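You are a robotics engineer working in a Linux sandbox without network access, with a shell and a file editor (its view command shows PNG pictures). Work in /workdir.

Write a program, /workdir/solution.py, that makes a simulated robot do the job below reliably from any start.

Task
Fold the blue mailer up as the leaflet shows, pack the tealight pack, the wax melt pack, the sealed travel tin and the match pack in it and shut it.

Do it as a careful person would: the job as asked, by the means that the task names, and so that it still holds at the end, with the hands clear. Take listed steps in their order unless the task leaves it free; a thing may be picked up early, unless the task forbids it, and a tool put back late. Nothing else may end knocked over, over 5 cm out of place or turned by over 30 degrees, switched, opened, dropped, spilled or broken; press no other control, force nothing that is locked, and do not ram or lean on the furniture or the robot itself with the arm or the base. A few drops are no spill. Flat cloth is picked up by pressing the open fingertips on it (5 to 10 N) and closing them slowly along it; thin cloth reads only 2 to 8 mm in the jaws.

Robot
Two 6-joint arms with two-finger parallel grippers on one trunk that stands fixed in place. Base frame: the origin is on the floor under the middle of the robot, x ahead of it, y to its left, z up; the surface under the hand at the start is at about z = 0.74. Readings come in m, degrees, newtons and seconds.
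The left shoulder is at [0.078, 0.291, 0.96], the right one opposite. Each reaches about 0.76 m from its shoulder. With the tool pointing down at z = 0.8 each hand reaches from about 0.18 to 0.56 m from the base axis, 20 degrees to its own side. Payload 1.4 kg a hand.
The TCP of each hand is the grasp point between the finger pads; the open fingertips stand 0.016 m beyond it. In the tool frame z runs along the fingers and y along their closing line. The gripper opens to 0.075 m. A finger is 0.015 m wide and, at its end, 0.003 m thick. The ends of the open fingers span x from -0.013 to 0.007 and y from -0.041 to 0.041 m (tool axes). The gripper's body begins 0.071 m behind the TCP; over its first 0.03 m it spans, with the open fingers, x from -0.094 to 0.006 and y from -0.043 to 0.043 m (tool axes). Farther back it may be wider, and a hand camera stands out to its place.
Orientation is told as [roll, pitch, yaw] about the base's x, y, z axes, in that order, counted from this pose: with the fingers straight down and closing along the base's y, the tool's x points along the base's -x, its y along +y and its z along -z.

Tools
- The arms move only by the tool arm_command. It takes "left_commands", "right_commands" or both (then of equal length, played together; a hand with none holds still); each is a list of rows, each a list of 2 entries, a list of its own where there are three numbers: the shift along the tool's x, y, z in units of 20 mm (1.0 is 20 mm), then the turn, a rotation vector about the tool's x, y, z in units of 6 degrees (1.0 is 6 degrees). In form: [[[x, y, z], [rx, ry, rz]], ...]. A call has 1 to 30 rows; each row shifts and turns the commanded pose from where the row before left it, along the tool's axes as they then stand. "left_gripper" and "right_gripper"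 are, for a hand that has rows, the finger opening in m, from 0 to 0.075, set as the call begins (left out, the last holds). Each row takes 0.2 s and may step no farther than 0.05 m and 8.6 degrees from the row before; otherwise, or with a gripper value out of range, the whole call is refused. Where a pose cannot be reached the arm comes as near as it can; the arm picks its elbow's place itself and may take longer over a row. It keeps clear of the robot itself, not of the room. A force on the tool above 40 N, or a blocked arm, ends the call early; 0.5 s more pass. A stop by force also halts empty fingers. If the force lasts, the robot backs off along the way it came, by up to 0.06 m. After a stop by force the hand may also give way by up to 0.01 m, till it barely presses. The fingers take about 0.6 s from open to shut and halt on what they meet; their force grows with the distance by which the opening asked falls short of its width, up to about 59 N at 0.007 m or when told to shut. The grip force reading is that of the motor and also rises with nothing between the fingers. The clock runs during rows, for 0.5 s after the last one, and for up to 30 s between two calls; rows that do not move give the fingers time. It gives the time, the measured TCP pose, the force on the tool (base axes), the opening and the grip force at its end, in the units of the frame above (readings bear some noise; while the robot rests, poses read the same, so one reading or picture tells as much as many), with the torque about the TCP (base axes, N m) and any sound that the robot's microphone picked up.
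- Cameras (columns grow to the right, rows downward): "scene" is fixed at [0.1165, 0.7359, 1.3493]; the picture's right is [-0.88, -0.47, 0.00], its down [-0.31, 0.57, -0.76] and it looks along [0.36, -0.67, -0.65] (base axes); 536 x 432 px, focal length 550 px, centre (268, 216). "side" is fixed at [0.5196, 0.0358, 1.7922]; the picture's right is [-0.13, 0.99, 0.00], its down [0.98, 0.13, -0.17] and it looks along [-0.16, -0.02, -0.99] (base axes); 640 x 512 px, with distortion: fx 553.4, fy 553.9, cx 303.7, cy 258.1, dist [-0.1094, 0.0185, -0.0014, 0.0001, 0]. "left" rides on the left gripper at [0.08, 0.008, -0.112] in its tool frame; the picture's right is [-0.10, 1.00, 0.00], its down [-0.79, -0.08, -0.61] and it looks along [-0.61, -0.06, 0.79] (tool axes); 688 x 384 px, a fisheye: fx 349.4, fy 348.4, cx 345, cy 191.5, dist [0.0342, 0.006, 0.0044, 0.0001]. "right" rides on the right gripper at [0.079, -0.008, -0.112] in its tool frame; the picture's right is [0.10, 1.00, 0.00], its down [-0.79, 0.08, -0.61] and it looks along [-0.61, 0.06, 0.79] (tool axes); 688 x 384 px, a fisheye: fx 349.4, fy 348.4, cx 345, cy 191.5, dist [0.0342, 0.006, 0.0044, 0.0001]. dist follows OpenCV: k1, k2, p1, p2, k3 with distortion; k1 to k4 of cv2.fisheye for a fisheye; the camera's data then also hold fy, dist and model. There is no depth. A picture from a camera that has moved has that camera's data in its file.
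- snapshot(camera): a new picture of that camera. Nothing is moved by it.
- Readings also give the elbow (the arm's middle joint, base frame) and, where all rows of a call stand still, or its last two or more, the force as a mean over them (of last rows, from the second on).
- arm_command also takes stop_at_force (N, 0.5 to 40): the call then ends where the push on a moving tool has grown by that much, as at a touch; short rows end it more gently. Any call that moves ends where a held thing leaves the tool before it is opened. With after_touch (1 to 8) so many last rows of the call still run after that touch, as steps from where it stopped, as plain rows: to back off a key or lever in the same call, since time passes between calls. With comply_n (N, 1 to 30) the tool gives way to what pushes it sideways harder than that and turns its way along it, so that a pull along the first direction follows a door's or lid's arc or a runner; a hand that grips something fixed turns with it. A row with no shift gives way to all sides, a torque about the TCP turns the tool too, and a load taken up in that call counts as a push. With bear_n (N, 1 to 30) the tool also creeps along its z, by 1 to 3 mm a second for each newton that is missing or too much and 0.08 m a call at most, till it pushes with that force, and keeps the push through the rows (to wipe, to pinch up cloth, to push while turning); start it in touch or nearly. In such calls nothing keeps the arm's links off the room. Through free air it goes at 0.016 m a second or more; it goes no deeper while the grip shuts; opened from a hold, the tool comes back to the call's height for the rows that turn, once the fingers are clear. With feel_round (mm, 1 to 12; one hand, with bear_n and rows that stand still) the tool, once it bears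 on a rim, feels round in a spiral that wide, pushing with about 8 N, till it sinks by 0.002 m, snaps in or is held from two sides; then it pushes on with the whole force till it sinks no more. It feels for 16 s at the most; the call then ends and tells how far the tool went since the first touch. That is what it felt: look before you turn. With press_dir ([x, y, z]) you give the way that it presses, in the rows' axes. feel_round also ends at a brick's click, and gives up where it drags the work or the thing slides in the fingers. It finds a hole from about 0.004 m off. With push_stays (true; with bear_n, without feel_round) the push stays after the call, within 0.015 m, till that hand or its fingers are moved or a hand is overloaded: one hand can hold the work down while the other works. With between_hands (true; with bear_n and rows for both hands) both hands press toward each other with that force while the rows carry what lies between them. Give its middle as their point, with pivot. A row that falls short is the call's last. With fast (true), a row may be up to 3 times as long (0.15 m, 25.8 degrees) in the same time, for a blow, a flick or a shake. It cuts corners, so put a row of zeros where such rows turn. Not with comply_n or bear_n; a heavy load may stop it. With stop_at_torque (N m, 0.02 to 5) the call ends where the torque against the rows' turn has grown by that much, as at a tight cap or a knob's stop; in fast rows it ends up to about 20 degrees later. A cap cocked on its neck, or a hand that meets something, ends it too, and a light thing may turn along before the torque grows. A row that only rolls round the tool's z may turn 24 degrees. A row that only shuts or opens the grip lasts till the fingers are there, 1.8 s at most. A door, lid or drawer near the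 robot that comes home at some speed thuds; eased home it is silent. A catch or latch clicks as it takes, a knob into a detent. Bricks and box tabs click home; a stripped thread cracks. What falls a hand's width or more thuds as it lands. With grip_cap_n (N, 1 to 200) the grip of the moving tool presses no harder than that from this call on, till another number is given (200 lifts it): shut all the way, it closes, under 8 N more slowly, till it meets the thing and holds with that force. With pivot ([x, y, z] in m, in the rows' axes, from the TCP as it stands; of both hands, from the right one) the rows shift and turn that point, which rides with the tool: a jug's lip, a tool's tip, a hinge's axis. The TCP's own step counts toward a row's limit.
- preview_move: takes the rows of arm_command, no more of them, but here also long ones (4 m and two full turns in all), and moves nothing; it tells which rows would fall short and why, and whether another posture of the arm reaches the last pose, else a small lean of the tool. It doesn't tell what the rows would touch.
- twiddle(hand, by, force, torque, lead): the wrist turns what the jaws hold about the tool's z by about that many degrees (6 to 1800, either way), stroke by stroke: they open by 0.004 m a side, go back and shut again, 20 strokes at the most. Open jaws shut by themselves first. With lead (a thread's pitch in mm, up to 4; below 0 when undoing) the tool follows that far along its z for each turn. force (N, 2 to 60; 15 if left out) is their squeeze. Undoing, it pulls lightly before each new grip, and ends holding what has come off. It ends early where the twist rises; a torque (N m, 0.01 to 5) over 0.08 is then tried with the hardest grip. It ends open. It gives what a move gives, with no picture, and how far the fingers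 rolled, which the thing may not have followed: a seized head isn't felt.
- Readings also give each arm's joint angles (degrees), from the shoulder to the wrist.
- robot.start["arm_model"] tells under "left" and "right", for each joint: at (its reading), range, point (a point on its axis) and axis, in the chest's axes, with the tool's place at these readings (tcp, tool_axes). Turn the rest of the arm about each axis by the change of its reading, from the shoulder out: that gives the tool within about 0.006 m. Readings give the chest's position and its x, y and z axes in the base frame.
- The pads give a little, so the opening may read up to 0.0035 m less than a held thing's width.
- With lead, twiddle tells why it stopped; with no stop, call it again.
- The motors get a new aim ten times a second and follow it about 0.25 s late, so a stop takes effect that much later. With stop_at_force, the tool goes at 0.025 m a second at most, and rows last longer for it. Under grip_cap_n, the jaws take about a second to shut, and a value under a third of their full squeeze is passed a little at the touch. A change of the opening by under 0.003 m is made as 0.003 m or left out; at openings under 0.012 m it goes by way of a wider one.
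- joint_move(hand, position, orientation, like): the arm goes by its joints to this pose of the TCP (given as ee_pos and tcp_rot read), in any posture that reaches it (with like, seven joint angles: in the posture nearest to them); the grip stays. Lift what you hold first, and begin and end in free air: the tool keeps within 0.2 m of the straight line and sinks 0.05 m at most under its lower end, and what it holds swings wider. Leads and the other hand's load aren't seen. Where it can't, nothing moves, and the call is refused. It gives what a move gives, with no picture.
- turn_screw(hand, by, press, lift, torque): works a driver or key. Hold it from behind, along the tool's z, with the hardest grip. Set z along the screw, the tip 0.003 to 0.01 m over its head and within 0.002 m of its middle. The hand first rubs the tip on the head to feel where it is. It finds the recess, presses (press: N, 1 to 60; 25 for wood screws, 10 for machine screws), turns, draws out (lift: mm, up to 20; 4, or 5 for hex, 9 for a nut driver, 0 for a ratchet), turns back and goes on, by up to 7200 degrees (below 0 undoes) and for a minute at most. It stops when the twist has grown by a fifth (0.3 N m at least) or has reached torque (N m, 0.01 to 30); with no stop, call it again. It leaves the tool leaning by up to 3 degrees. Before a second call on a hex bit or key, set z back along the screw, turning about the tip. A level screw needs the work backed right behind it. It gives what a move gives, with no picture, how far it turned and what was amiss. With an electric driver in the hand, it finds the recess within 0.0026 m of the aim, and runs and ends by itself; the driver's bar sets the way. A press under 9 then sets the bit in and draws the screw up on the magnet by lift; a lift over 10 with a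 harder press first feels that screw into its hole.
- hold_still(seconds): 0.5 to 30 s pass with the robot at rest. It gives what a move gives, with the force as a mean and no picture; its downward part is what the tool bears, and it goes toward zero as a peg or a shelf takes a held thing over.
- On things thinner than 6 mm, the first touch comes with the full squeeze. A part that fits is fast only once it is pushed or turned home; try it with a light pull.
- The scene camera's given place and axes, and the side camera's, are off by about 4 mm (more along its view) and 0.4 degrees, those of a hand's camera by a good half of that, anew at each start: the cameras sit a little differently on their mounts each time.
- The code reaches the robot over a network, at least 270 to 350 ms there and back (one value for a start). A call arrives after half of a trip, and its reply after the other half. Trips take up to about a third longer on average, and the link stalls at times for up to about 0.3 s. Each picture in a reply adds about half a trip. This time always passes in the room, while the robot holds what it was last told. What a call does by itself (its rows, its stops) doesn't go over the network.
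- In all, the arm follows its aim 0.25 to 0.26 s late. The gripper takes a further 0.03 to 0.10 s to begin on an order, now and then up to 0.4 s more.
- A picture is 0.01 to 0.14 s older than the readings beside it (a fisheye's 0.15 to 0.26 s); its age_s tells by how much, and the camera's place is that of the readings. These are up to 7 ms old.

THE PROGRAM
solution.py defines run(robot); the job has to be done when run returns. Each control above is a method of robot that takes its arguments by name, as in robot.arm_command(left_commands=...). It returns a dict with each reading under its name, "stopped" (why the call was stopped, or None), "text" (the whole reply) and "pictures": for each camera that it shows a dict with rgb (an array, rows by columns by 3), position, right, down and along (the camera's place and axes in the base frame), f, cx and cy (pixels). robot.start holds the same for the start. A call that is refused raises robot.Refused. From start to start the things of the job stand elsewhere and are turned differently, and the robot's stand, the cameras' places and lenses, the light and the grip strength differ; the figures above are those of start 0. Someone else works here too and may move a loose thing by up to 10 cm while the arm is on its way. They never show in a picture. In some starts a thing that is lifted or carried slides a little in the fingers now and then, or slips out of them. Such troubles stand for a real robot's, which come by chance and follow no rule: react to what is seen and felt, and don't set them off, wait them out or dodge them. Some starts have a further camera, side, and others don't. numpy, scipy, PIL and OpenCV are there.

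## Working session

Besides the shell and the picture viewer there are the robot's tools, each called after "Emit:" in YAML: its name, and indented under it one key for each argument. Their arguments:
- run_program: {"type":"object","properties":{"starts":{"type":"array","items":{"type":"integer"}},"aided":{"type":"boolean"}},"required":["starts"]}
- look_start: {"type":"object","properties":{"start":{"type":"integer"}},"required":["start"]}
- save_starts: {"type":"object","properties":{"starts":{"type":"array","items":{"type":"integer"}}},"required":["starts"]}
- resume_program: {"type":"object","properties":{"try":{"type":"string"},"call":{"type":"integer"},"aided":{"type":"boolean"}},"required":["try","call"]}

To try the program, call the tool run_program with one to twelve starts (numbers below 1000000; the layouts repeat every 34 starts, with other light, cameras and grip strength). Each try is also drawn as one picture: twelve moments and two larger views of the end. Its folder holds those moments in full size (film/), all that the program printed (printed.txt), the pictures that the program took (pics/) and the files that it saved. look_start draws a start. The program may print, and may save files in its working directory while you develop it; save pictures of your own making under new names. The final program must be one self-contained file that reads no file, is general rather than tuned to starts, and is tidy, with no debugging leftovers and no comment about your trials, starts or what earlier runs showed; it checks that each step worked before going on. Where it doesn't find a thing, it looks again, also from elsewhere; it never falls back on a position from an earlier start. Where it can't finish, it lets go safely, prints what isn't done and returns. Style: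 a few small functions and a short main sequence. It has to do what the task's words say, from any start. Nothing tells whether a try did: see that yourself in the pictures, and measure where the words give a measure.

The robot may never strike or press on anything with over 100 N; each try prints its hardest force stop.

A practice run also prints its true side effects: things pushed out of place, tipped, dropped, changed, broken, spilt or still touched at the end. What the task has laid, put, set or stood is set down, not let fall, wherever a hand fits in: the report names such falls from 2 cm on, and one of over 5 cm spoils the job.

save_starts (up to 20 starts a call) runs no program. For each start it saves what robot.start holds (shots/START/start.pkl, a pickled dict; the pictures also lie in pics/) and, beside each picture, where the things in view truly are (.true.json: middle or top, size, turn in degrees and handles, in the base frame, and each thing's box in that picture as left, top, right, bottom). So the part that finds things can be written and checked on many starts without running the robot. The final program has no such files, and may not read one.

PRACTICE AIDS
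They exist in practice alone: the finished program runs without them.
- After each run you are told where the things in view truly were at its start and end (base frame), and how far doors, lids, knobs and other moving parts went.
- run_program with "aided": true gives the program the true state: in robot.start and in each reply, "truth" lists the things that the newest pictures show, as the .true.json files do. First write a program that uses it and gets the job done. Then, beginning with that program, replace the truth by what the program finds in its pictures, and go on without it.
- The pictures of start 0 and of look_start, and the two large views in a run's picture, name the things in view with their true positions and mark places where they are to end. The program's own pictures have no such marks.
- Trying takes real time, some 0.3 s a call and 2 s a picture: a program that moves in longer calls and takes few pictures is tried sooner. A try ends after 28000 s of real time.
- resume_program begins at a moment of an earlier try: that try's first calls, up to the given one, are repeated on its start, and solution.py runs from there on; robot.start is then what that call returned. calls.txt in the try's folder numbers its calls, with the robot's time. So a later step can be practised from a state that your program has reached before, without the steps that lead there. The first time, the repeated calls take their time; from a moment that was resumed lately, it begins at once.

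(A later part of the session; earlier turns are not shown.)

Emit:
run_program:
  starts: [61,68,69,70,71,72,73,74,75,76,77,78]
  aided: true

```text
start 61: the program ran to its end; ended at 996 s after 540 calls; force stops 0; side effects: none; picture: runs/078_start61/film.png
truly, at the start (base frame, m): blue mailer middle [0.465, -0.037, 0.741], turned -107.0 degrees; tealight pack middle [0.529, 0.236, 0.749], turned -172.0 degrees; blue mailer inside top [0.469, -0.038, 0.743], turned -107.0 degrees; wax melt pack middle [0.635, 0.189, 0.749], turned -111.0 degrees; sealed travel tin middle [0.582, -0.395, 0.75], turned -132.0 degrees; match pack middle [0.583, -0.275, 0.748], turned -89.0 degrees; blue mailer left front ear middle [0.417, 0.099, 0.741], turned to -0.0 degrees (shut 90.0, open 0.0); blue mailer front wall middle [0.382, -0.011, 0.741], turned to 0.0 degrees (shut 90.0, open 0.0); blue mailer left outer wall middle [0.502, 0.08, 0.741], turned to -0.0 degrees (shut 90.0, open 0.0); blue mailer right front ear middle [0.348, -0.122, 0.741], turned to -0.0 degrees (shut 90.0, open 0.0); blue mailer left wall top middle [0.512, 0.111, 0.741], turned to 0.0 degrees (shut 90.0, open 0.0); blue mailer left inner wall middle [0.521, 0.141, 0.741], turned to 0.0 degrees (shut 90.0, open 0.0); blue mailer right outer wall middle [0.429, -0.154, 0.741], turned to -0.0 degrees (shut 90.0, open 0.0); blue mailer left back ear middle [0.583, 0.048, 0.741], turned to 0.0 degrees (shut 90.0, open 0.0); blue votive cup middle [0.49, -0.56, 0.766], turned -90.0 degrees; blue mailer back wall middle [0.549, -0.064, 0.741], turned to -0.0 degrees (shut 90.0, open 0.0)
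truly, at the end (base frame, m): blue mailer left wall top middle [0.397, 0.09, 0.8], turned to 80.6 degrees (shut 90.0, open 0.0); blue mailer right wall top middle [0.401, -0.09, 0.8], turned to 81.1 degrees (shut 90.0, open 0.0); blue mailer left outer wall middle [0.397, 0.094, 0.771], turned to 89.6 degrees (shut 90.0, open 0.0); blue mailer left inner wall middle [0.397, 0.087, 0.772], turned to 98.6 degrees (shut 90.0, open 0.0); blue mailer right outer wall middle [0.401, -0.093, 0.771], turned to 89.6 degrees (shut 90.0, open 0.0); blue mailer right inner wall middle [0.401, -0.086, 0.772], turned to 98.1 degrees (shut 90.0, open 0.0); blue mailer right lid wing middle [0.401, -0.081, 0.776], turned to 91.7 degrees (shut 90.0, open 0.0); blue votive cup middle [0.49, -0.56, 0.766], turned -90.0 degrees; blue mailer front wall middle [0.34, -0.001, 0.77], turned to 89.1 degrees (shut 90.0, open 0.0); blue mailer tuck flap middle [0.343, -0.001, 0.769], turned to 88.6 degrees (shut 90.0, open 0.0); blue mailer lid middle [0.399, 0.0, 0.797], turned to 91.0 degrees (shut 90.0, open 0.0); blue mailer back wall middle [0.458, 0.002, 0.771], turned to 91.3 degrees (shut 90.0, open 0.0); white votive cup middle [0.59, -0.56, 0.766], turned -90.0 degrees; green votive cup middle [0.49, -0.66, 0.766], turned -90.0 degrees
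truly, parts that move: blue mailer left front ear turns from 90 (shut) to 0 (open) degrees: -0 at the start, -27.4 to 166.2 on the way, 89.5 at the end; blue mailer front wall turns from 90 (shut) to 0 (open) degrees: 0 at the start, 0 to 146.5 on the way, 89.1 at the end; blue mailer left outer wall turns from 90 (shut) to 0 (open) degrees: -0 at the start, -0 to 90.6 on the way, 89.6 at the end; blue mailer right front ear turns from 90 (shut) to 0 (open) degrees: -0 at the start, -27.4 to 166.9 on the way, 89.5 at the end; blue mailer left wall top turns from 90 (shut) to 0 (open) degrees: 0 at the start, 0 to 99.1 on the way, 80.6 at the end; blue mailer left inner wall turns from 90 (shut) to 0 (open) degrees: 0 at the start, 0 to 107.4 on the way, 98.6 at the end; blue mailer right outer wall turns from 90 (shut) to 0 (open) degrees: -0 at the start, -0.4 to 90.6 on the way, 89.6 at the end; blue mailer left back ear turns from 90 (shut) to 0 (open) degrees: 0 at the start, -42.5 to 169.1 on the way, 89.5 at the end
retry at 105 c59: a hand could not get to its place
END 991.3

start 68: the program ran to its end; ended at 896 s after 497 calls; force stops 0; side effects: none; picture: runs/078_start68/film.png
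truly, at the start (base frame, m): blue mailer middle [0.363, 0.011, 0.741], turned -43.0 degrees; tealight pack middle [0.249, 0.328, 0.749], turned -103.0 degrees; blue mailer inside top [0.365, 0.014, 0.743], turned -43.0 degrees; wax melt pack middle [0.353, 0.337, 0.749], turned 24.0 degrees; sealed travel tin middle [0.365, -0.221, 0.75], turned 72.0 degrees; match pack middle [0.401, -0.306, 0.748], turned -26.0 degrees; blue mailer front wall middle [0.303, -0.053, 0.741], turned to 0.0 degrees (shut 90.0, open 0.0); blue mailer right front ear middle [0.388, -0.131, 0.741], turned to -0.0 degrees (shut 90.0, open 0.0); blue mailer left outer wall middle [0.273, 0.095, 0.741], turned to -0.0 degrees (shut 90.0, open 0.0); blue mailer left back ear middle [0.337, 0.154, 0.741], turned to 0.0 degrees (shut 90.0, open 0.0); blue mailer left wall top middle [0.249, 0.117, 0.741], turned to 0.0 degrees (shut 90.0, open 0.0); blue mailer left inner wall middle [0.226, 0.139, 0.741], turned to 0.0 degrees (shut 90.0, open 0.0); blue mailer right outer wall middle [0.452, -0.072, 0.741], turned to -0.0 degrees (shut 90.0, open 0.0); blue mailer left front ear middle [0.219, 0.027, 0.741], turned to -0.0 degrees (shut 90.0, open 0.0); blue mailer back wall middle [0.423, 0.076, 0.741], turned to -0.0 degrees (shut 90.0, open 0.0); blue mailer right wall top middle [0.476, -0.094, 0.741], turned to 0.0 degrees (shut 90.0, open 0.0)
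truly, at the end (base frame, m): blue votive cup middle [0.34, -0.46, 0.766], turned -90.0 degrees; white votive cup middle [0.44, -0.46, 0.766], turned -90.0 degrees; green votive cup middle [0.34, -0.56, 0.766], turned -90.0 degrees; blue mailer left wall top middle [0.404, 0.094, 0.8], turned to 80.0 degrees (shut 90.0, open 0.0); blue mailer right wall top middle [0.407, -0.087, 0.8], turned to 80.3 degrees (shut 90.0, open 0.0); blue mailer left outer wall middle [0.403, 0.097, 0.771], turned to 89.6 degrees (shut 90.0, open 0.0); blue mailer left inner wall middle [0.404, 0.09, 0.772], turned to 99.2 degrees (shut 90.0, open 0.0); blue mailer right outer wall middle [0.407, -0.09, 0.771], turned to 89.6 degrees (shut 90.0, open 0.0); blue mailer right inner wall middle [0.407, -0.083, 0.772], turned to 98.9 degrees (shut 90.0, open 0.0); red votive cup middle [0.44, -0.56, 0.766], turned -90.0 degrees; blue mailer front wall middle [0.346, 0.002, 0.77], turned to 89.2 degrees (shut 90.0, open 0.0); blue mailer lid middle [0.406, 0.004, 0.797], turned to 91.1 degrees (shut 90.0, open 0.0); blue mailer back wall middle [0.464, 0.005, 0.771], turned to 91.2 degrees (shut 90.0, open 0.0)
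truly, parts that move: blue mailer front wall turns from 90 (shut) to 0 (open) degrees: 0 at the start, 0 to 149.2 on the way, 89.2 at the end; blue mailer right front ear turns from 90 (shut) to 0 (open) degrees: -0 at the start, -36.9 to 166.3 on the way, 89.6 at the end; blue mailer left outer wall turns from 90 (shut) to 0 (open) degrees: -0 at the start, -0 to 90.6 on the way, 89.6 at the end; blue mailer left back ear turns from 90 (shut) to 0 (open) degrees: 0 at the start, -44.1 to 172 on the way, 89.5 at the end; blue mailer left wall top turns from 90 (shut) to 0 (open) degrees: 0 at the start, 0 to 99 on the way, 80 at the end; blue mailer left inner wall turns from 90 (shut) to 0 (open) degrees: 0 at the start, 0 to 111.1 on the way, 99.2 at the end; blue mailer right outer wall turns from 90 (shut) to 0 (open) degrees: -0 at the start, -0 to 90.6 on the way, 89.6 at the end; blue mailer left front ear turns from 90 (shut) to 0 (open) degrees: -0 at the start, -36.9 to 166.1 on the way, 89.5 at the end
END 888.8

start 69: the program ran to its end; ended at 975 s after 538 calls; force stops 0; side effects: none; picture: runs/078_start69/film.png
truly, at the start (base frame, m): blue mailer middle [0.404, 0.16, 0.741], turned 165.0 degrees; tealight pack middle [0.368, 0.424, 0.749], turned -6.0 degrees; blue mailer inside top [0.403, 0.157, 0.743], turned 165.0 degrees; wax melt pack middle [0.461, 0.346, 0.749], turned -92.0 degrees; sealed travel tin middle [0.395, -0.283, 0.75], turned 175.0 degrees; match pack middle [0.491, -0.186, 0.748], turned -36.0 degrees; blue votive cup middle [0.34, -0.46, 0.766], turned -90.0 degrees; white votive cup middle [0.44, -0.46, 0.766], turned -90.0 degrees; green votive cup middle [0.34, -0.56, 0.766], turned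 -90.0 degrees; red votive cup middle [0.44, -0.56, 0.766], turned -90.0 degrees; blue mailer right outer wall middle [0.286, 0.193, 0.741], turned to -0.0 degrees (shut 90.0, open 0.0); blue mailer right front ear middle [0.315, 0.275, 0.741], turned to -0.0 degrees (shut 90.0, open 0.0); blue mailer right wall top middle [0.255, 0.201, 0.741], turned to 0.0 degrees (shut 90.0, open 0.0); blue mailer front wall middle [0.427, 0.245, 0.741], turned to 0.0 degrees (shut 90.0, open 0.0); blue mailer right inner wall middle [0.224, 0.209, 0.741], turned to 0.0 degrees (shut 90.0, open 0.0); blue mailer right back ear middle [0.269, 0.107, 0.741], turned to 0.0 degrees (shut 90.0, open 0.0)
truly, at the end (base frame, m): blue votive cup middle [0.34, -0.46, 0.766], turned -90.0 degrees; white votive cup middle [0.44, -0.46, 0.766], turned -90.0 degrees; green votive cup middle [0.34, -0.56, 0.766], turned -90.0 degrees; blue mailer left wall top middle [0.413, 0.086, 0.8], turned to 81.0 degrees (shut 90.0, open 0.0); blue mailer right wall top middle [0.418, -0.094, 0.8], turned to 80.8 degrees (shut 90.0, open 0.0); blue mailer left outer wall middle [0.413, 0.09, 0.771], turned to 89.6 degrees (shut 90.0, open 0.0); blue mailer right outer wall middle [0.419, -0.097, 0.771], turned to 89.6 degrees (shut 90.0, open 0.0); blue mailer left inner wall middle [0.413, 0.082, 0.772], turned to 98.2 degrees (shut 90.0, open 0.0); blue mailer right inner wall middle [0.418, -0.09, 0.772], turned to 98.4 degrees (shut 90.0, open 0.0); blue mailer right lid wing middle [0.418, -0.085, 0.776], turned to 92.5 degrees (shut 90.0, open 0.0); red votive cup middle [0.44, -0.56, 0.766], turned -90.0 degrees; blue mailer front wall middle [0.357, -0.006, 0.77], turned to 89.3 degrees (shut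 90.0, open 0.0); blue mailer tuck flap middle [0.36, -0.006, 0.769], turned to 88.4 degrees (shut 90.0, open 0.0); blue mailer lid middle [0.416, -0.004, 0.797], turned to 91.2 degrees (shut 90.0, open 0.0); blue mailer back wall middle [0.474, -0.002, 0.771], turned to 91.1 degrees (shut 90.0, open 0.0)
truly, parts that move: blue mailer right outer wall turns from 90 (shut) to 0 (open) degrees: -0 at the start, -0 to 90.6 on the way, 89.6 at the end; blue mailer right front ear turns from 90 (shut) to 0 (open) degrees: -0 at the start, -26.9 to 166.1 on the way, 89.7 at the end; blue mailer right wall top turns from 90 (shut) to 0 (open) degrees: 0 at the start, 0 to 99 on the way, 80.8 at the end; blue mailer front wall turns from 90 (shut) to 0 (open) degrees: 0 at the start, 0 to 146.2 on the way, 89.3 at the end; blue mailer right inner wall turns from 90 (shut) to 0 (open) degrees: 0 at the start, 0 to 111 on the way, 98.4 at the end; blue mailer right back ear turns from 90 (shut) to 0 (open) degrees: 0 at the start, -51.8 to 172 on the way, 90 at the end; blue mailer tuck flap turns from 90 (shut) to 0 (open) degrees: -0 at the start, -0 to 123.1 on the way, 88.4 at the end; blue mailer back wall turns from 90 (shut) to 0 (open) degrees: -0 at the start, -0 to 152.8 on the way, 91.1 at the end
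END 969.9

start 70: the program ran to its end; ended at 903 s after 501 calls; force stops 0; side effects: none; picture: runs/078_start70/film.png
truly, at the start (base frame, m): blue mailer middle [0.312, -0.066, 0.741], turned -109.0 degrees; tealight pack middle [0.271, 0.24, 0.749], turned -80.0 degrees; blue mailer inside top [0.316, -0.068, 0.743], turned -109.0 degrees; wax melt pack middle [0.51, 0.255, 0.749], turned -26.0 degrees; sealed travel tin middle [0.272, -0.382, 0.75], turned -158.0 degrees; match pack middle [0.598, -0.283, 0.748], turned -77.0 degrees; blue mailer right back ear middle [0.356, -0.204, 0.741], turned to 0.0 degrees (shut 90.0, open 0.0); blue mailer right lid wing middle [0.445, -0.221, 0.741], turned to 0.0 degrees (shut 90.0, open 0.0); blue mailer right wall top middle [0.262, -0.213, 0.741], turned to 0.0 degrees (shut 90.0, open 0.0); blue mailer right inner wall middle [0.252, -0.243, 0.741], turned to 0.0 degrees (shut 90.0, open 0.0); blue mailer right outer wall middle [0.272, -0.182, 0.741], turned to -0.0 degrees (shut 90.0, open 0.0); blue mailer back wall middle [0.395, -0.095, 0.741], turned to -0.0 degrees (shut 90.0, open 0.0); blue mailer lid middle [0.477, -0.123, 0.741], turned to -0.0 degrees (shut 90.0, open 0.0); blue mailer left front ear middle [0.267, 0.072, 0.741], turned to -0.0 degrees (shut 90.0, open 0.0); blue mailer right front ear middle [0.192, -0.148, 0.741], turned to -0.0 degrees (shut 90.0, open 0.0); blue mailer left outer wall middle [0.351, 0.05, 0.741], turned to -0.0 degrees (shut 90.0, open 0.0)
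truly, at the end (base frame, m): blue mailer left wall top middle [0.421, 0.1, 0.8], turned to 80.5 degrees (shut 90.0, open 0.0); blue mailer left outer wall middle [0.422, 0.104, 0.771], turned to 89.6 degrees (shut 90.0, open 0.0); blue mailer right wall top middle [0.412, -0.08, 0.8], turned to 81.8 degrees (shut 90.0, open 0.0); blue mailer left inner wall middle [0.421, 0.097, 0.772], turned to 98.7 degrees (shut 90.0, open 0.0); blue mailer right outer wall middle [0.411, -0.083, 0.771], turned to 89.6 degrees (shut 90.0, open 0.0); blue mailer right inner wall middle [0.412, -0.076, 0.772], turned to 97.4 degrees (shut 90.0, open 0.0); blue votive cup middle [0.34, -0.61, 0.766], turned -90.0 degrees; blue mailer front wall middle [0.357, 0.014, 0.77], turned to 89.1 degrees (shut 90.0, open 0.0); blue mailer tuck flap middle [0.36, 0.013, 0.769], turned to 88.6 degrees (shut 90.0, open 0.0); blue mailer lid middle [0.417, 0.01, 0.797], turned to 91.0 degrees (shut 90.0, open 0.0); white votive cup middle [0.44, -0.61, 0.766], turned -90.0 degrees; blue mailer back wall middle [0.475, 0.007, 0.771], turned to 91.3 degrees (shut 90.0, open 0.0); green votive cup middle [0.34, -0.71, 0.766], turned -90.0 degrees; red votive cup middle [0.44, -0.71, 0.766], turned -90.0 degrees
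truly, parts that move: blue mailer right back ear turns from 90 (shut) to 0 (open) degrees: 0 at the start, -28.1 to 169.7 on the way, 89.5 at the end; blue mailer right lid wing turns from 90 (shut) to 0 (open) degrees: 0 at the start, 0 to 172 on the way, 91.8 at the end; blue mailer right wall top turns from 90 (shut) to 0 (open) degrees: 0 at the start, 0 to 98.7 on the way, 81.8 at the end; blue mailer right inner wall turns from 90 (shut) to 0 (open) degrees: 0 at the start, 0 to 111.4 on the way, 97.4 at the end; blue mailer right outer wall turns from 90 (shut) to 0 (open) degrees: -0 at the start, -0 to 90.6 on the way, 89.6 at the end; blue mailer back wall turns from 90 (shut) to 0 (open) degrees: -0 at the start, -0 to 147 on the way, 91.3 at the end; blue mailer lid turns from 90 (shut) to 0 (open) degrees: -0 at the start, -9.5 to 91 on the way, 91 at the end; blue mailer left front ear turns from 90 (shut) to 0 (open) degrees: -0 at the start, -23.9 to 166.6 on the way, 89.5 at the end
END 898.0

start 71: the program ran to its end; ended at 907 s after 503 calls; force stops 0; side effects: none; picture: runs/078_start71/film.png
truly, at the start (base frame, m): blue mailer middle [0.454, -0.006, 0.741], turned -91.0 degrees; tealight pack middle [0.342, 0.173, 0.749], turned 23.0 degrees; blue mailer inside top [0.458, -0.006, 0.743], turned -91.0 degrees; wax melt pack middle [0.633, 0.259, 0.749], turned -49.0 degrees; sealed travel tin middle [0.413, -0.314, 0.75], turned -1.0 degrees; match pack middle [0.582, -0.28, 0.748], turned 88.0 degrees; blue mailer left front ear middle [0.369, 0.111, 0.741], turned to -0.0 degrees (shut 90.0, open 0.0); blue votive cup middle [0.44, -0.56, 0.766], turned -90.0 degrees; blue mailer front wall middle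 [0.367, -0.005, 0.741], turned to 0.0 degrees (shut 90.0, open 0.0); blue mailer left outer wall middle [0.456, 0.117, 0.741], turned to -0.0 degrees (shut 90.0, open 0.0); blue mailer left wall top middle [0.457, 0.149, 0.741], turned to 0.0 degrees (shut 90.0, open 0.0); green votive cup middle [0.44, -0.66, 0.766], turned -90.0 degrees; blue mailer left inner wall middle [0.457, 0.181, 0.741], turned to 0.0 degrees (shut 90.0, open 0.0); white votive cup middle [0.54, -0.56, 0.766], turned -90.0 degrees; blue mailer right front ear middle [0.366, -0.121, 0.741], turned to -0.0 degrees (shut 90.0, open 0.0); blue mailer left back ear middle [0.543, 0.109, 0.741], turned to 0.0 degrees (shut 90.0, open 0.0)
truly, at the end (base frame, m): blue mailer left wall top middle [0.409, 0.09, 0.8], turned to 80.9 degrees (shut 90.0, open 0.0); blue mailer right wall top middle [0.413, -0.091, 0.8], turned to 82.3 degrees (shut 90.0, open 0.0); blue mailer left outer wall middle [0.409, 0.093, 0.771], turned to 89.6 degrees (shut 90.0, open 0.0); blue mailer left inner wall middle [0.409, 0.086, 0.772], turned to 98.3 degrees (shut 90.0, open 0.0); blue mailer right outer wall middle [0.413, -0.094, 0.771], turned to 89.6 degrees (shut 90.0, open 0.0); blue mailer right inner wall middle [0.413, -0.087, 0.772], turned to 96.9 degrees (shut 90.0, open 0.0); blue mailer right lid wing middle [0.413, -0.082, 0.776], turned to 92.3 degrees (shut 90.0, open 0.0); blue votive cup middle [0.44, -0.56, 0.766], turned -90.0 degrees; blue mailer front wall middle [0.352, -0.002, 0.77], turned to 89.2 degrees (shut 90.0, open 0.0); blue mailer lid middle [0.412, -0.001, 0.797], turned to 91.1 degrees (shut 90.0, open 0.0); white votive cup middle [0.54, -0.56, 0.766], turned -90.0 degrees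; blue mailer back wall middle [0.47, 0.001, 0.771], turned to 91.2 degrees (shut 90.0, open 0.0); green votive cup middle [0.44, -0.66, 0.766], turned -90.0 degrees
truly, parts that move: blue mailer left front ear turns from 90 (shut) to 0 (open) degrees: -0 at the start, -24.7 to 166 on the way, 89.5 at the end; blue mailer front wall turns from 90 (shut) to 0 (open) degrees: 0 at the start, 0 to 145.5 on the way, 89.2 at the end; blue mailer left outer wall turns from 90 (shut) to 0 (open) degrees: -0 at the start, -0 to 90.6 on the way, 89.6 at the end; blue mailer left wall top turns from 90 (shut) to 0 (open) degrees: 0 at the start, 0 to 99.1 on the way, 80.9 at the end; blue mailer left inner wall turns from 90 (shut) to 0 (open) degrees: 0 at the start, 0 to 111.4 on the way, 98.3 at the end; blue mailer right front ear turns from 90 (shut) to 0 (open) degrees: -0 at the start, -24.7 to 166.2 on the way, 89.5 at the end; blue mailer left back ear turns from 90 (shut) to 0 (open) degrees: 0 at the start, -41.4 to 172 on the way, 89.5 at the end; blue mailer right inner wall turns from 90 (shut) to 0 (open) degrees: 0 at the start, 0 to 111 on the way, 96.9 at the end
END 901.8

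start 72: the program ran to its end; ended at 962 s after 537 calls; force stops 0; side effects: none; picture: runs/078_start72/film.png
truly, at the start (base frame, m): blue mailer middle [0.426, 0.05, 0.741], turned -88.0 degrees; tealight pack middle [0.369, 0.321, 0.749], turned 16.0 degrees; blue mailer inside top [0.43, 0.05, 0.743], turned -88.0 degrees; wax melt pack middle [0.477, 0.34, 0.749], turned -47.0 degrees; sealed travel tin middle [0.514, -0.244, 0.75], turned -172.0 degrees; match pack middle [0.483, -0.314, 0.748], turned -15.0 degrees; blue mailer right inner wall middle [0.433, -0.137, 0.741], turned to 0.0 degrees (shut 90.0, open 0.0); blue mailer right wall top middle [0.432, -0.105, 0.741], turned to 0.0 degrees (shut 90.0, open 0.0); blue mailer right front ear middle [0.343, -0.069, 0.741], turned to -0.0 degrees (shut 90.0, open 0.0); blue mailer right outer wall middle [0.43, -0.073, 0.741], turned to -0.0 degrees (shut 90.0, open 0.0); blue mailer left front ear middle [0.335, 0.163, 0.741], turned to -0.0 degrees (shut 90.0, open 0.0); blue mailer right back ear middle [0.517, -0.063, 0.741], turned to 0.0 degrees (shut 90.0, open 0.0); blue mailer front wall middle [0.338, 0.047, 0.741], turned to 0.0 degrees (shut 90.0, open 0.0); blue mailer left outer wall middle [0.421, 0.172, 0.741], turned to -0.0 degrees (shut 90.0, open 0.0); blue mailer left wall top middle [0.42, 0.205, 0.741], turned to 0.0 degrees (shut 90.0, open 0.0); blue mailer left inner wall middle [0.419, 0.236, 0.741], turned to 0.0 degrees (shut 90.0, open 0.0)
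truly, at the end (base frame, m): blue votive cup middle [0.39, -0.51, 0.766], turned -90.0 degrees; blue mailer left wall top middle [0.408, 0.099, 0.8], turned to 80.2 degrees (shut 90.0, open 0.0); blue mailer right wall top middle [0.398, -0.081, 0.8], turned to 81.2 degrees (shut 90.0, open 0.0); blue mailer left outer wall middle [0.408, 0.102, 0.771], turned to 89.6 degrees (shut 90.0, open 0.0); blue mailer left inner wall middle [0.408, 0.095, 0.772], turned to 99.0 degrees (shut 90.0, open 0.0); blue mailer right outer wall middle [0.398, -0.085, 0.771], turned to 89.6 degrees (shut 90.0, open 0.0); blue mailer right inner wall middle [0.398, -0.078, 0.772], turned to 98.0 degrees (shut 90.0, open 0.0); blue mailer right lid wing middle [0.399, -0.073, 0.776], turned to 90.8 degrees (shut 90.0, open 0.0); white votive cup middle [0.49, -0.51, 0.766], turned -90.0 degrees; green votive cup middle [0.39, -0.61, 0.766], turned -90.0 degrees; blue mailer front wall middle [0.344, 0.012, 0.77], turned to 89.4 degrees (shut 90.0, open 0.0); blue mailer tuck flap middle [0.347, 0.012, 0.769], turned to 88.0 degrees (shut 90.0, open 0.0); blue mailer lid middle [0.404, 0.009, 0.797], turned to 91.5 degrees (shut 90.0, open 0.0); red votive cup middle [0.49, -0.61, 0.766], turned -90.0 degrees; blue mailer back wall middle [0.461, 0.005, 0.771], turned to 90.8 degrees (shut 90.0, open 0.0)
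truly, parts that move: blue mailer right inner wall turns from 90 (shut) to 0 (open) degrees: 0 at the start, 0 to 110.3 on the way, 98 at the end; blue mailer right wall top turns from 90 (shut) to 0 (open) degrees: 0 at the start, 0 to 99 on the way, 81.2 at the end; blue mailer right front ear turns from 90 (shut) to 0 (open) degrees: -0 at the start, -31.3 to 166.5 on the way, 89.5 at the end; blue mailer right outer wall turns from 90 (shut) to 0 (open) degrees: -0 at the start, -0 to 90.6 on the way, 89.6 at the end; blue mailer left front ear turns from 90 (shut) to 0 (open) degrees: -0 at the start, -31.3 to 166.8 on the way, 89.5 at the end; blue mailer right back ear turns from 90 (shut) to 0 (open) degrees: 0 at the start, -43 to 172 on the way, 89.5 at the end; blue mailer front wall turns from 90 (shut) to 0 (open) degrees: 0 at the start, 0 to 148 on the way, 89.4 at the end; blue mailer left outer wall turns from 90 (shut) to 0 (open) degrees: -0 at the start, -0 to 90.6 on the way, 89.6 at the end
retry at 892 c498: the lid does not stay shut
retry at 924 c516: the lid does not stay shut
END 956.7

start 73: the program ran to its end; ended at 884 s after 494 calls; force stops 0; side effects: none; picture: runs/078_start73/film.png
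truly, at the start (base frame, m): blue mailer middle [0.448, 0.083, 0.741], turned -98.0 degrees; tealight pack middle [0.516, 0.392, 0.749], turned -166.0 degrees; blue mailer inside top [0.452, 0.082, 0.743], turned -98.0 degrees; wax melt pack middle [0.364, 0.372, 0.749], turned -122.0 degrees; sealed travel tin middle [0.518, -0.335, 0.75], turned -115.0 degrees; match pack middle [0.423, -0.184, 0.748], turned 142.0 degrees; blue votive cup middle [0.44, -0.46, 0.766], turned -90.0 degrees; blue mailer left front ear middle [0.378, 0.21, 0.741], turned to -0.0 degrees (shut 90.0, open 0.0); blue mailer front wall middle [0.361, 0.095, 0.741], turned to 0.0 degrees (shut 90.0, open 0.0); green votive cup middle [0.44, -0.56, 0.766], turned -90.0 degrees; blue mailer left outer wall middle [0.465, 0.204, 0.741], turned to -0.0 degrees (shut 90.0, open 0.0); blue mailer left wall top middle [0.469, 0.236, 0.741], turned to 0.0 degrees (shut 90.0, open 0.0); white votive cup middle [0.54, -0.46, 0.766], turned -90.0 degrees; blue mailer right front ear middle [0.347, -0.02, 0.741], turned to -0.0 degrees (shut 90.0, open 0.0); blue mailer left inner wall middle [0.473, 0.268, 0.741], turned to 0.0 degrees (shut 90.0, open 0.0); red votive cup middle [0.54, -0.56, 0.766], turned -90.0 degrees
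truly, at the end (base frame, m): blue votive cup middle [0.44, -0.46, 0.766], turned -90.0 degrees; blue mailer left wall top middle [0.415, 0.097, 0.8], turned to 80.4 degrees (shut 90.0, open 0.0); blue mailer right wall top middle [0.419, -0.084, 0.8], turned to 80.4 degrees (shut 90.0, open 0.0); blue mailer left outer wall middle [0.415, 0.1, 0.771], turned to 89.6 degrees (shut 90.0, open 0.0); blue mailer left inner wall middle [0.415, 0.093, 0.772], turned to 98.8 degrees (shut 90.0, open 0.0); blue mailer right outer wall middle [0.419, -0.087, 0.771], turned to 89.6 degrees (shut 90.0, open 0.0); blue mailer right inner wall middle [0.419, -0.08, 0.772], turned to 98.8 degrees (shut 90.0, open 0.0); green votive cup middle [0.44, -0.56, 0.766], turned -90.0 degrees; blue mailer right lid wing middle [0.419, -0.074, 0.776], turned to 92.7 degrees (shut 90.0, open 0.0); white votive cup middle [0.54, -0.46, 0.766], turned -90.0 degrees; blue mailer front wall middle [0.357, 0.005, 0.77], turned to 89.1 degrees (shut 90.0, open 0.0); blue mailer tuck flap middle [0.36, 0.005, 0.769], turned to 88.5 degrees (shut 90.0, open 0.0); blue mailer lid middle [0.417, 0.007, 0.797], turned to 91.0 degrees (shut 90.0, open 0.0); red votive cup middle [0.54, -0.56, 0.766], turned -90.0 degrees; blue mailer back wall middle [0.475, 0.008, 0.771], turned to 91.3 degrees (shut 90.0, open 0.0)
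truly, parts that move: blue mailer left front ear turns from 90 (shut) to 0 (open) degrees: -0 at the start, -28.7 to 166.4 on the way, 89.5 at the end; blue mailer front wall turns from 90 (shut) to 0 (open) degrees: 0 at the start, 0 to 147.4 on the way, 89.1 at the end; blue mailer left outer wall turns from 90 (shut) to 0 (open) degrees: -0 at the start, -0 to 90.6 on the way, 89.6 at the end; blue mailer left wall top turns from 90 (shut) to 0 (open) degrees: 0 at the start, 0 to 99 on the way, 80.4 at the end; blue mailer right front ear turns from 90 (shut) to 0 (open) degrees: -0 at the start, -28.7 to 166.2 on the way, 89.7 at the end; blue mailer left inner wall turns from 90 (shut) to 0 (open) degrees: 0 at the start, 0 to 109.9 on the way, 98.8 at the end; blue mailer right inner wall turns from 90 (shut) to 0 (open) degrees: 0 at the start, 0 to 111.2 on the way, 98.8 at the end; blue mailer right wall top turns from 90 (shut) to 0 (open) degrees: 0 at the start, 0 to 98.7 on the way, 80.4 at the end
END 879.0

start 74: the program ran to its end; ended at 934 s after 502 calls; force stops 0; side effects: none; picture: runs/078_start74/film.png
truly, at the start (base frame, m): blue mailer middle [0.387, 0.045, 0.741], turned 32.0 degrees; tealight pack middle [0.316, 0.408, 0.749], turned -76.0 degrees; blue mailer inside top [0.385, 0.049, 0.743], turned 32.0 degrees; wax melt pack middle [0.457, 0.42, 0.749], turned 178.0 degrees; sealed travel tin middle [0.224, -0.147, 0.75], turned 100.0 degrees; match pack middle [0.429, -0.24, 0.748], turned -46.0 degrees; blue mailer left wall top middle [0.256, -0.036, 0.741], turned to 0.0 degrees (shut 90.0, open 0.0); blue mailer left outer wall middle [0.283, -0.019, 0.741], turned to -0.0 degrees (shut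 90.0, open 0.0); blue mailer left inner wall middle [0.229, -0.053, 0.741], turned to 0.0 degrees (shut 90.0, open 0.0); blue mailer left front ear middle [0.334, -0.089, 0.741], turned to -0.0 degrees (shut 90.0, open 0.0); blue mailer left back ear middle [0.243, 0.058, 0.741], turned to 0.0 degrees (shut 90.0, open 0.0); blue mailer right lid wing middle [0.382, 0.249, 0.741], turned to 0.0 degrees (shut 90.0, open 0.0); blue mailer lid middle [0.295, 0.194, 0.741], turned to -0.0 degrees (shut 90.0, open 0.0); blue mailer front wall middle [0.433, -0.029, 0.741], turned to 0.0 degrees (shut 90.0, open 0.0); blue mailer tuck flap middle [0.252, 0.264, 0.741], turned to -0.0 degrees (shut 90.0, open 0.0); blue mailer back wall middle [0.341, 0.12, 0.741], turned to -0.0 degrees (shut 90.0, open 0.0)
truly, at the end (base frame, m): blue mailer middle [0.432, 0.011, 0.741], turned -92.0 degrees; blue votive cup middle [0.29, -0.41, 0.766], turned -90.0 degrees; white votive cup middle [0.39, -0.41, 0.766], turned -90.0 degrees; green votive cup middle [0.29, -0.51, 0.766], turned -90.0 degrees; red votive cup middle [0.39, -0.51, 0.766], turned -90.0 degrees; blue mailer left wall top middle [0.435, 0.101, 0.8], turned to 80.0 degrees (shut 90.0, open 0.0); blue mailer left outer wall middle [0.436, 0.104, 0.771], turned to 89.6 degrees (shut 90.0, open 0.0); blue mailer left inner wall middle [0.435, 0.097, 0.772], turned to 99.1 degrees (shut 90.0, open 0.0); blue mailer right wall top middle [0.428, -0.079, 0.8], turned to 80.9 degrees (shut 90.0, open 0.0); blue mailer right outer wall middle [0.428, -0.082, 0.771], turned to 89.6 degrees (shut 90.0, open 0.0); blue mailer right inner wall middle [0.428, -0.075, 0.772], turned to 98.3 degrees (shut 90.0, open 0.0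); blue mailer front wall middle [0.372, 0.013, 0.77], turned to 89.1 degrees (shut 90.0, open 0.0); blue mailer tuck flap middle [0.375, 0.013, 0.769], turned to 88.6 degrees (shut 90.0, open 0.0); blue mailer lid middle [0.432, 0.011, 0.797], turned to 91.0 degrees (shut 90.0, open 0.0); blue mailer back wall middle [0.49, 0.009, 0.771], turned to 91.3 degrees (shut 90.0, open 0.0)
truly, parts that move: blue mailer left wall top turns from 90 (shut) to 0 (open) degrees: 0 at the start, 0 to 98.9 on the way, 80 at the end; blue mailer left outer wall turns from 90 (shut) to 0 (open) degrees: -0 at the start, -0 to 90.6 on the way, 89.6 at the end; blue mailer left inner wall turns from 90 (shut) to 0 (open) degrees: 0 at the start, 0 to 110.3 on the way, 99.1 at the end; blue mailer left front ear turns from 90 (shut) to 0 (open) degrees: -0 at the start, -33.9 to 165.8 on the way, 89.5 at the end; blue mailer left back ear turns from 90 (shut) to 0 (open) degrees: 0 at the start, -29.2 to 172 on the way, 89.5 at the end; blue mailer right lid wing turns from 90 (shut) to 0 (open) degrees: 0 at the start, 0 to 172 on the way, 92.2 at the end; blue mailer lid turns from 90 (shut) to 0 (open) degrees: -0 at the start, -8.6 to 91 on the way, 91 at the end; blue mailer front wall turns from 90 (shut) to 0 (open) degrees: 0 at the start, 0 to 148.5 on the way, 89.1 at the end
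END 928.2

start 75: the program ran to its end; ended at 926 s after 513 calls; force stops 0; side effects: none; picture: runs/078_start75/film.png
truly, at the start (base frame, m): blue mailer middle [0.429, 0.111, 0.741], turned -119.0 degrees; tealight pack middle [0.348, 0.393, 0.749], turned -66.0 degrees; blue mailer inside top [0.433, 0.109, 0.743], turned -119.0 degrees; wax melt pack middle [0.631, 0.335, 0.749], turned -49.0 degrees; sealed travel tin middle [0.519, -0.223, 0.75], turned 86.0 degrees; match pack middle [0.7, -0.176, 0.748], turned -47.0 degrees; blue votive cup middle [0.44, -0.46, 0.766], turned -90.0 degrees; green votive cup middle [0.44, -0.56, 0.766], turned -90.0 degrees; blue mailer front wall middle [0.352, 0.153, 0.741], turned to 0.0 degrees (shut 90.0, open 0.0); white votive cup middle [0.54, -0.46, 0.766], turned -90.0 degrees; red votive cup middle [0.54, -0.56, 0.766], turned -90.0 degrees; blue mailer right front ear middle [0.297, 0.05, 0.741], turned to -0.0 degrees (shut 90.0, open 0.0); blue mailer left front ear middle [0.409, 0.254, 0.741], turned to -0.0 degrees (shut 90.0, open 0.0); blue mailer right outer wall middle [0.37, 0.003, 0.741], turned to -0.0 degrees (shut 90.0, open 0.0); blue mailer left outer wall middle [0.488, 0.218, 0.741], turned to -0.0 degrees (shut 90.0, open 0.0); blue mailer right wall top middle [0.355, -0.025, 0.741], turned to 0.0 degrees (shut 90.0, open 0.0)
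truly, at the end (base frame, m): blue votive cup middle [0.44, -0.46, 0.766], turned -90.0 degrees; blue mailer left wall top middle [0.418, 0.09, 0.8], turned to 80.1 degrees (shut 90.0, open 0.0); blue mailer right wall top middle [0.421, -0.09, 0.8], turned to 80.1 degrees (shut 90.0, open 0.0); blue mailer left outer wall middle [0.418, 0.093, 0.771], turned to 89.6 degrees (shut 90.0, open 0.0); blue mailer left inner wall middle [0.418, 0.086, 0.772], turned to 99.1 degrees (shut 90.0, open 0.0); blue mailer right outer wall middle [0.421, -0.094, 0.771], turned to 89.6 degrees (shut 90.0, open 0.0); blue mailer right inner wall middle [0.421, -0.087, 0.772], turned to 99.1 degrees (shut 90.0, open 0.0); green votive cup middle [0.44, -0.56, 0.766], turned -90.0 degrees; blue mailer right lid wing middle [0.421, -0.082, 0.776], turned to 91.0 degrees (shut 90.0, open 0.0); white votive cup middle [0.54, -0.46, 0.766], turned -90.0 degrees; blue mailer front wall middle [0.36, -0.001, 0.77], turned to 89.2 degrees (shut 90.0, open 0.0); blue mailer tuck flap middle [0.363, -0.001, 0.769], turned to 88.5 degrees (shut 90.0, open 0.0); blue mailer lid middle [0.42, 0.0, 0.797], turned to 91.1 degrees (shut 90.0, open 0.0); red votive cup middle [0.54, -0.56, 0.766], turned -90.0 degrees; blue mailer back wall middle [0.478, 0.001, 0.771], turned to 91.2 degrees (shut 90.0, open 0.0)
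truly, parts that move: blue mailer front wall turns from 90 (shut) to 0 (open) degrees: 0 at the start, 0 to 146.1 on the way, 89.2 at the end; blue mailer right front ear turns from 90 (shut) to 0 (open) degrees: -0 at the start, -26.5 to 166.6 on the way, 89.5 at the end; blue mailer left front ear turns from 90 (shut) to 0 (open) degrees: -0 at the start, -26.5 to 166.5 on the way, 89.5 at the end; blue mailer right outer wall turns from 90 (shut) to 0 (open) degrees: -0 at the start, -0 to 90.7 on the way, 89.6 at the end; blue mailer left outer wall turns from 90 (shut) to 0 (open) degrees: -0 at the start, -0 to 90.6 on the way, 89.6 at the end; blue mailer right wall top turns from 90 (shut) to 0 (open) degrees: 0 at the start, 0 to 98.7 on the way, 80.1 at the end; blue mailer left wall top turns from 90 (shut) to 0 (open) degrees: 0 at the start, 0 to 99.1 on the way, 80.1 at the end; blue mailer left inner wall turns from 90 (shut) to 0 (open) degrees: 0 at the start, 0 to 111.3 on the way, 99.1 at the end
END 920.9

start 76: the program ran to its end; ended at 438 s after 265 calls; force stops 0; side effects: none; picture: runs/078_start76/film.png
truly, at the start (base frame, m): blue mailer middle [0.379, 0.017, 0.741], turned 151.0 degrees; tealight pack middle [0.56, 0.225, 0.749], turned 84.0 degrees; blue mailer inside top [0.377, 0.013, 0.743], turned 151.0 degrees; wax melt pack middle [0.478, 0.338, 0.749], turned 137.0 degrees; sealed travel tin middle [0.573, -0.278, 0.75], turned 31.0 degrees; match pack middle [0.321, -0.416, 0.748], turned 123.0 degrees; blue votive cup middle [0.39, -0.56, 0.766], turned -90.0 degrees; green votive cup middle [0.39, -0.66, 0.766], turned -90.0 degrees; white votive cup middle [0.49, -0.56, 0.766], turned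 -90.0 degrees; red votive cup middle [0.49, -0.66, 0.766], turned -90.0 degrees; blue mailer right front ear middle [0.32, 0.149, 0.741], turned to -0.0 degrees (shut 90.0, open 0.0); blue mailer tuck flap middle [0.252, -0.208, 0.741], turned to -0.0 degrees (shut 90.0, open 0.0); blue mailer left lid wing middle [0.382, -0.187, 0.741], turned to 0.0 degrees (shut 90.0, open 0.0); blue mailer right inner wall middle [0.216, 0.108, 0.741], turned to -0.0 degrees (shut 90.0, open 0.0); blue mailer right wall top middle [0.244, 0.093, 0.741], turned to -0.0 degrees (shut 90.0, open 0.0); blue mailer right outer wall middle [0.272, 0.077, 0.741], turned to -0.0 degrees (shut 90.0, open 0.0)
truly, at the end (base frame, m): blue mailer middle [0.402, -0.045, 0.741], turned -138.0 degrees; tealight pack middle [0.363, 0.295, 0.749], turned 180.0 degrees; blue mailer inside top [0.405, -0.048, 0.743], turned -138.0 degrees; wax melt pack middle [0.478, 0.338, 0.749], turned 137.0 degrees; sealed travel tin middle [0.573, -0.278, 0.75], turned 31.0 degrees; match pack middle [0.321, -0.416, 0.748], turned 123.0 degrees; blue mailer right lid wing middle [0.376, -0.17, 0.857], turned to 0.0 degrees (shut 90.0, open 0.0); blue mailer right back ear middle [0.362, -0.173, 0.768], turned to -5.7 degrees (shut 90.0, open 0.0); blue mailer right inner wall middle [0.264, -0.171, 0.742], turned to -0.0 degrees (shut 90.0, open 0.0); blue mailer right wall top middle [0.287, -0.149, 0.742], turned to 0.0 degrees (shut 90.0, open 0.0); blue mailer right outer wall middle [0.311, -0.127, 0.742], turned to 0.0 degrees (shut 90.0, open 0.0); blue mailer tuck flap middle [0.455, -0.103, 0.938], turned to 1.1 degrees (shut 90.0, open 0.0); blue mailer lid middle [0.452, -0.1, 0.856], turned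 to 8.2 degrees (shut 90.0, open 0.0); blue votive cup middle [0.39, -0.56, 0.766], turned -90.0 degrees; blue mailer right front ear middle [0.268, -0.07, 0.766], turned to -1.2 degrees (shut 90.0, open 0.0); blue mailer back wall middle [0.446, -0.093, 0.77], turned to 78.2 degrees (shut 90.0, open 0.0)
truly, parts that move: blue mailer right front ear turns from 90 (shut) to 0 (open) degrees: -0 at the start, -7.9 to 0.4 on the way, -1.2 at the end; blue mailer tuck flap turns from 90 (shut) to 0 (open) degrees: -0 at the start, -0 to 5.8 on the way, 1.1 at the end; blue mailer left lid wing turns from 90 (shut) to 0 (open) degrees: 0 at the start, 0 to 0.2 on the way, 0.2 at the end; blue mailer right inner wall turns from 90 (shut) to 0 (open) degrees: -0 at the start, -0 to -0 on the way, -0 at the end; blue mailer right wall top turns from 90 (shut) to 0 (open) degrees: -0 at the start, -0 to -0 on the way, 0 at the end; blue mailer right outer wall turns from 90 (shut) to 0 (open) degrees: -0 at the start, -2.8 to 1 on the way, 0 at the end; blue mailer lid turns from 90 (shut) to 0 (open) degrees: -0 at the start, -0.5 to 29.4 on the way, 8.2 at the end; blue mailer right lid wing turns from 90 (shut) to 0 (open) degrees: 0 at the start, 0 to 0 on the way, 0 at the end
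retry at 300 c176: the left hand cannot reach that far
retry at 340 c202: the left hand cannot reach that far
retry at 380 c228: the left hand cannot reach that far
retry at 419 c254: the left hand cannot reach that far
FAILED in fold_ears at 436.6 the left hand cannot reach that far

start 77: the program ran to its end; ended at 890 s after 493 calls; force stops 0; side effects: none; picture: runs/078_start77/film.png
truly, at the start (base frame, m): blue mailer middle [0.388, -0.082, 0.741], turned -102.0 degrees; tealight pack middle [0.548, 0.188, 0.749], turned -55.0 degrees; blue mailer inside top [0.392, -0.083, 0.743], turned -102.0 degrees; wax melt pack middle [0.518, 0.333, 0.749], turned -175.0 degrees; sealed travel tin middle [0.693, -0.228, 0.75], turned 172.0 degrees; match pack middle [0.526, -0.31, 0.748], turned 34.0 degrees; blue votive cup middle [0.39, -0.51, 0.766], turned -90.0 degrees; green votive cup middle [0.39, -0.61, 0.766], turned -90.0 degrees; white votive cup middle [0.49, -0.51, 0.766], turned -90.0 degrees; blue mailer right inner wall middle [0.347, -0.264, 0.741], turned to 0.0 degrees (shut 90.0, open 0.0); red votive cup middle [0.49, -0.61, 0.766], turned -90.0 degrees; blue mailer right wall top middle [0.354, -0.233, 0.741], turned to 0.0 degrees (shut 90.0, open 0.0); blue mailer right outer wall middle [0.361, -0.201, 0.741], turned to -0.0 degrees (shut 90.0, open 0.0); blue mailer right front ear middle [0.278, -0.176, 0.741], turned to -0.0 degrees (shut 90.0, open 0.0); blue mailer right back ear middle [0.447, -0.214, 0.741], turned to 0.0 degrees (shut 90.0, open 0.0)
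truly, at the end (base frame, m): blue votive cup middle [0.39, -0.51, 0.766], turned -90.0 degrees; blue mailer right wall top middle [0.419, -0.092, 0.8], turned to 81.3 degrees (shut 90.0, open 0.0); blue mailer left wall top middle [0.408, 0.088, 0.8], turned to 80.7 degrees (shut 90.0, open 0.0); blue mailer right outer wall middle [0.419, -0.096, 0.771], turned to 89.6 degrees (shut 90.0, open 0.0); blue mailer left outer wall middle [0.408, 0.091, 0.771], turned to 89.6 degrees (shut 90.0, open 0.0); blue mailer right inner wall middle [0.418, -0.089, 0.772], turned to 97.9 degrees (shut 90.0, open 0.0); blue mailer left inner wall middle [0.408, 0.084, 0.772], turned to 98.5 degrees (shut 90.0, open 0.0); blue mailer right lid wing middle [0.418, -0.084, 0.776], turned to 90.3 degrees (shut 90.0, open 0.0); white votive cup middle [0.49, -0.51, 0.766], turned -90.0 degrees; green votive cup middle [0.39, -0.61, 0.766], turned -90.0 degrees; blue mailer front wall middle [0.354, -0.006, 0.77], turned to 89.1 degrees (shut 90.0, open 0.0); blue mailer tuck flap middle [0.357, -0.006, 0.769], turned to 88.6 degrees (shut 90.0, open 0.0); blue mailer lid middle [0.414, -0.002, 0.797], turned to 91.0 degrees (shut 90.0, open 0.0); red votive cup middle [0.49, -0.61, 0.766], turned -90.0 degrees; blue mailer back wall middle [0.472, 0.001, 0.771], turned to 91.3 degrees (shut 90.0, open 0.0)
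truly, parts that move: blue mailer right inner wall turns from 90 (shut) to 0 (open) degrees: 0 at the start, 0 to 107.9 on the way, 97.9 at the end; blue mailer right wall top turns from 90 (shut) to 0 (open) degrees: 0 at the start, 0 to 99 on the way, 81.3 at the end; blue mailer right outer wall turns from 90 (shut) to 0 (open) degrees: -0 at the start, -0 to 90.6 on the way, 89.6 at the end; blue mailer right front ear turns from 90 (shut) to 0 (open) degrees: -0 at the start, -24 to 166.2 on the way, 89.5 at the end; blue mailer right back ear turns from 90 (shut) to 0 (open) degrees: 0 at the start, -60.9 to 169.9 on the way, 89.5 at the end; blue mailer front wall turns from 90 (shut) to 0 (open) degrees: 0 at the start, 0 to 145.4 on the way, 89.1 at the end; blue mailer left inner wall turns from 90 (shut) to 0 (open) degrees: 0 at the start, 0 to 111.4 on the way, 98.5 at the end; blue mailer right lid wing turns from 90 (shut) to 0 (open) degrees: 0 at the start, 0 to 172 on the way, 90.3 at the end
END 884.5

start 78: the program ran to its end; ended at 894 s after 479 calls; force stops 0; side effects: none; picture: runs/078_start78/film.png
truly, at the start (base frame, m): blue mailer middle [0.482, 0.005, 0.741], turned -178.0 degrees; tealight pack middle [0.348, 0.245, 0.749], turned 92.0 degrees; blue mailer inside top [0.483, 0.001, 0.743], turned -178.0 degrees; wax melt pack middle [0.483, 0.232, 0.749], turned -18.0 degrees; sealed travel tin middle [0.334, -0.394, 0.75], turned 42.0 degrees; match pack middle [0.428, -0.357, 0.748], turned 165.0 degrees; blue mailer right front ear middle [0.363, 0.087, 0.741], turned to -0.0 degrees (shut 90.0, open 0.0); blue mailer right wall top middle [0.328, -0.001, 0.741], turned to 0.0 degrees (shut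 90.0, open 0.0); blue mailer right inner wall middle [0.296, -0.002, 0.741], turned to 0.0 degrees (shut 90.0, open 0.0); blue mailer right outer wall middle [0.36, 0.0, 0.741], turned to -0.0 degrees (shut 90.0, open 0.0); blue mailer right lid wing middle [0.386, -0.175, 0.741], turned to 0.0 degrees (shut 90.0, open 0.0); blue mailer front wall middle [0.479, 0.093, 0.741], turned to 0.0 degrees (shut 90.0, open 0.0); blue mailer right back ear middle [0.37, -0.086, 0.741], turned to 0.0 degrees (shut 90.0, open 0.0); blue mailer lid middle [0.49, -0.169, 0.741], turned to -0.0 degrees (shut 90.0, open 0.0); blue mailer back wall middle [0.486, -0.083, 0.741], turned to -0.0 degrees (shut 90.0, open 0.0); blue mailer tuck flap middle [0.493, -0.252, 0.741], turned to -0.0 degrees (shut 90.0, open 0.0)
truly, at the end (base frame, m): blue mailer middle [0.417, 0.001, 0.741], turned -88.0 degrees; blue mailer left wall top middle [0.414, 0.091, 0.8], turned to 80.2 degrees (shut 90.0, open 0.0); blue mailer right wall top middle [0.42, -0.089, 0.8], turned to 80.9 degrees (shut 90.0, open 0.0); blue mailer left outer wall middle [0.414, 0.095, 0.771], turned to 89.6 degrees (shut 90.0, open 0.0); blue votive cup middle [0.39, -0.56, 0.766], turned -90.0 degrees; blue mailer left inner wall middle [0.414, 0.087, 0.772], turned to 99.0 degrees (shut 90.0, open 0.0); blue mailer right outer wall middle [0.42, -0.092, 0.771], turned to 89.6 degrees (shut 90.0, open 0.0); blue mailer right inner wall middle [0.42, -0.085, 0.772], turned to 98.3 degrees (shut 90.0, open 0.0); white votive cup middle [0.49, -0.56, 0.766], turned -90.0 degrees; blue mailer front wall middle [0.358, -0.001, 0.77], turned to 89.2 degrees (shut 90.0, open 0.0); blue mailer lid middle [0.417, 0.001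, 0.797], turned to 91.1 degrees (shut 90.0, open 0.0); green votive cup middle [0.39, -0.66, 0.766], turned -90.0 degrees; blue mailer back wall middle [0.475, 0.003, 0.771], turned to 91.2 degrees (shut 90.0, open 0.0); red votive cup middle [0.49, -0.66, 0.766], turned -90.0 degrees
truly, parts that move: blue mailer right front ear turns from 90 (shut) to 0 (open) degrees: -0 at the start, -27.5 to 165.9 on the way, 89.5 at the end; blue mailer right wall top turns from 90 (shut) to 0 (open) degrees: 0 at the start, 0 to 98.9 on the way, 80.9 at the end; blue mailer right inner wall turns from 90 (shut) to 0 (open) degrees: 0 at the start, 0 to 111.9 on the way, 98.3 at the end; blue mailer right outer wall turns from 90 (shut) to 0 (open) degrees: -0 at the start, -0 to 90.6 on the way, 89.6 at the end; blue mailer right lid wing turns from 90 (shut) to 0 (open) degrees: 0 at the start, 0 to 172 on the way, 92 at the end; blue mailer front wall turns from 90 (shut) to 0 (open) degrees: 0 at the start, 0 to 146.6 on the way, 89.2 at the end; blue mailer right back ear turns from 90 (shut) to 0 (open) degrees: 0 at the start, -44.3 to 172 on the way, 89.5 at the end; blue mailer lid turns from 90 (shut) to 0 (open) degrees: -0 at the start, -15.9 to 91.1 on the way, 91.1 at the end
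END 888.7
```

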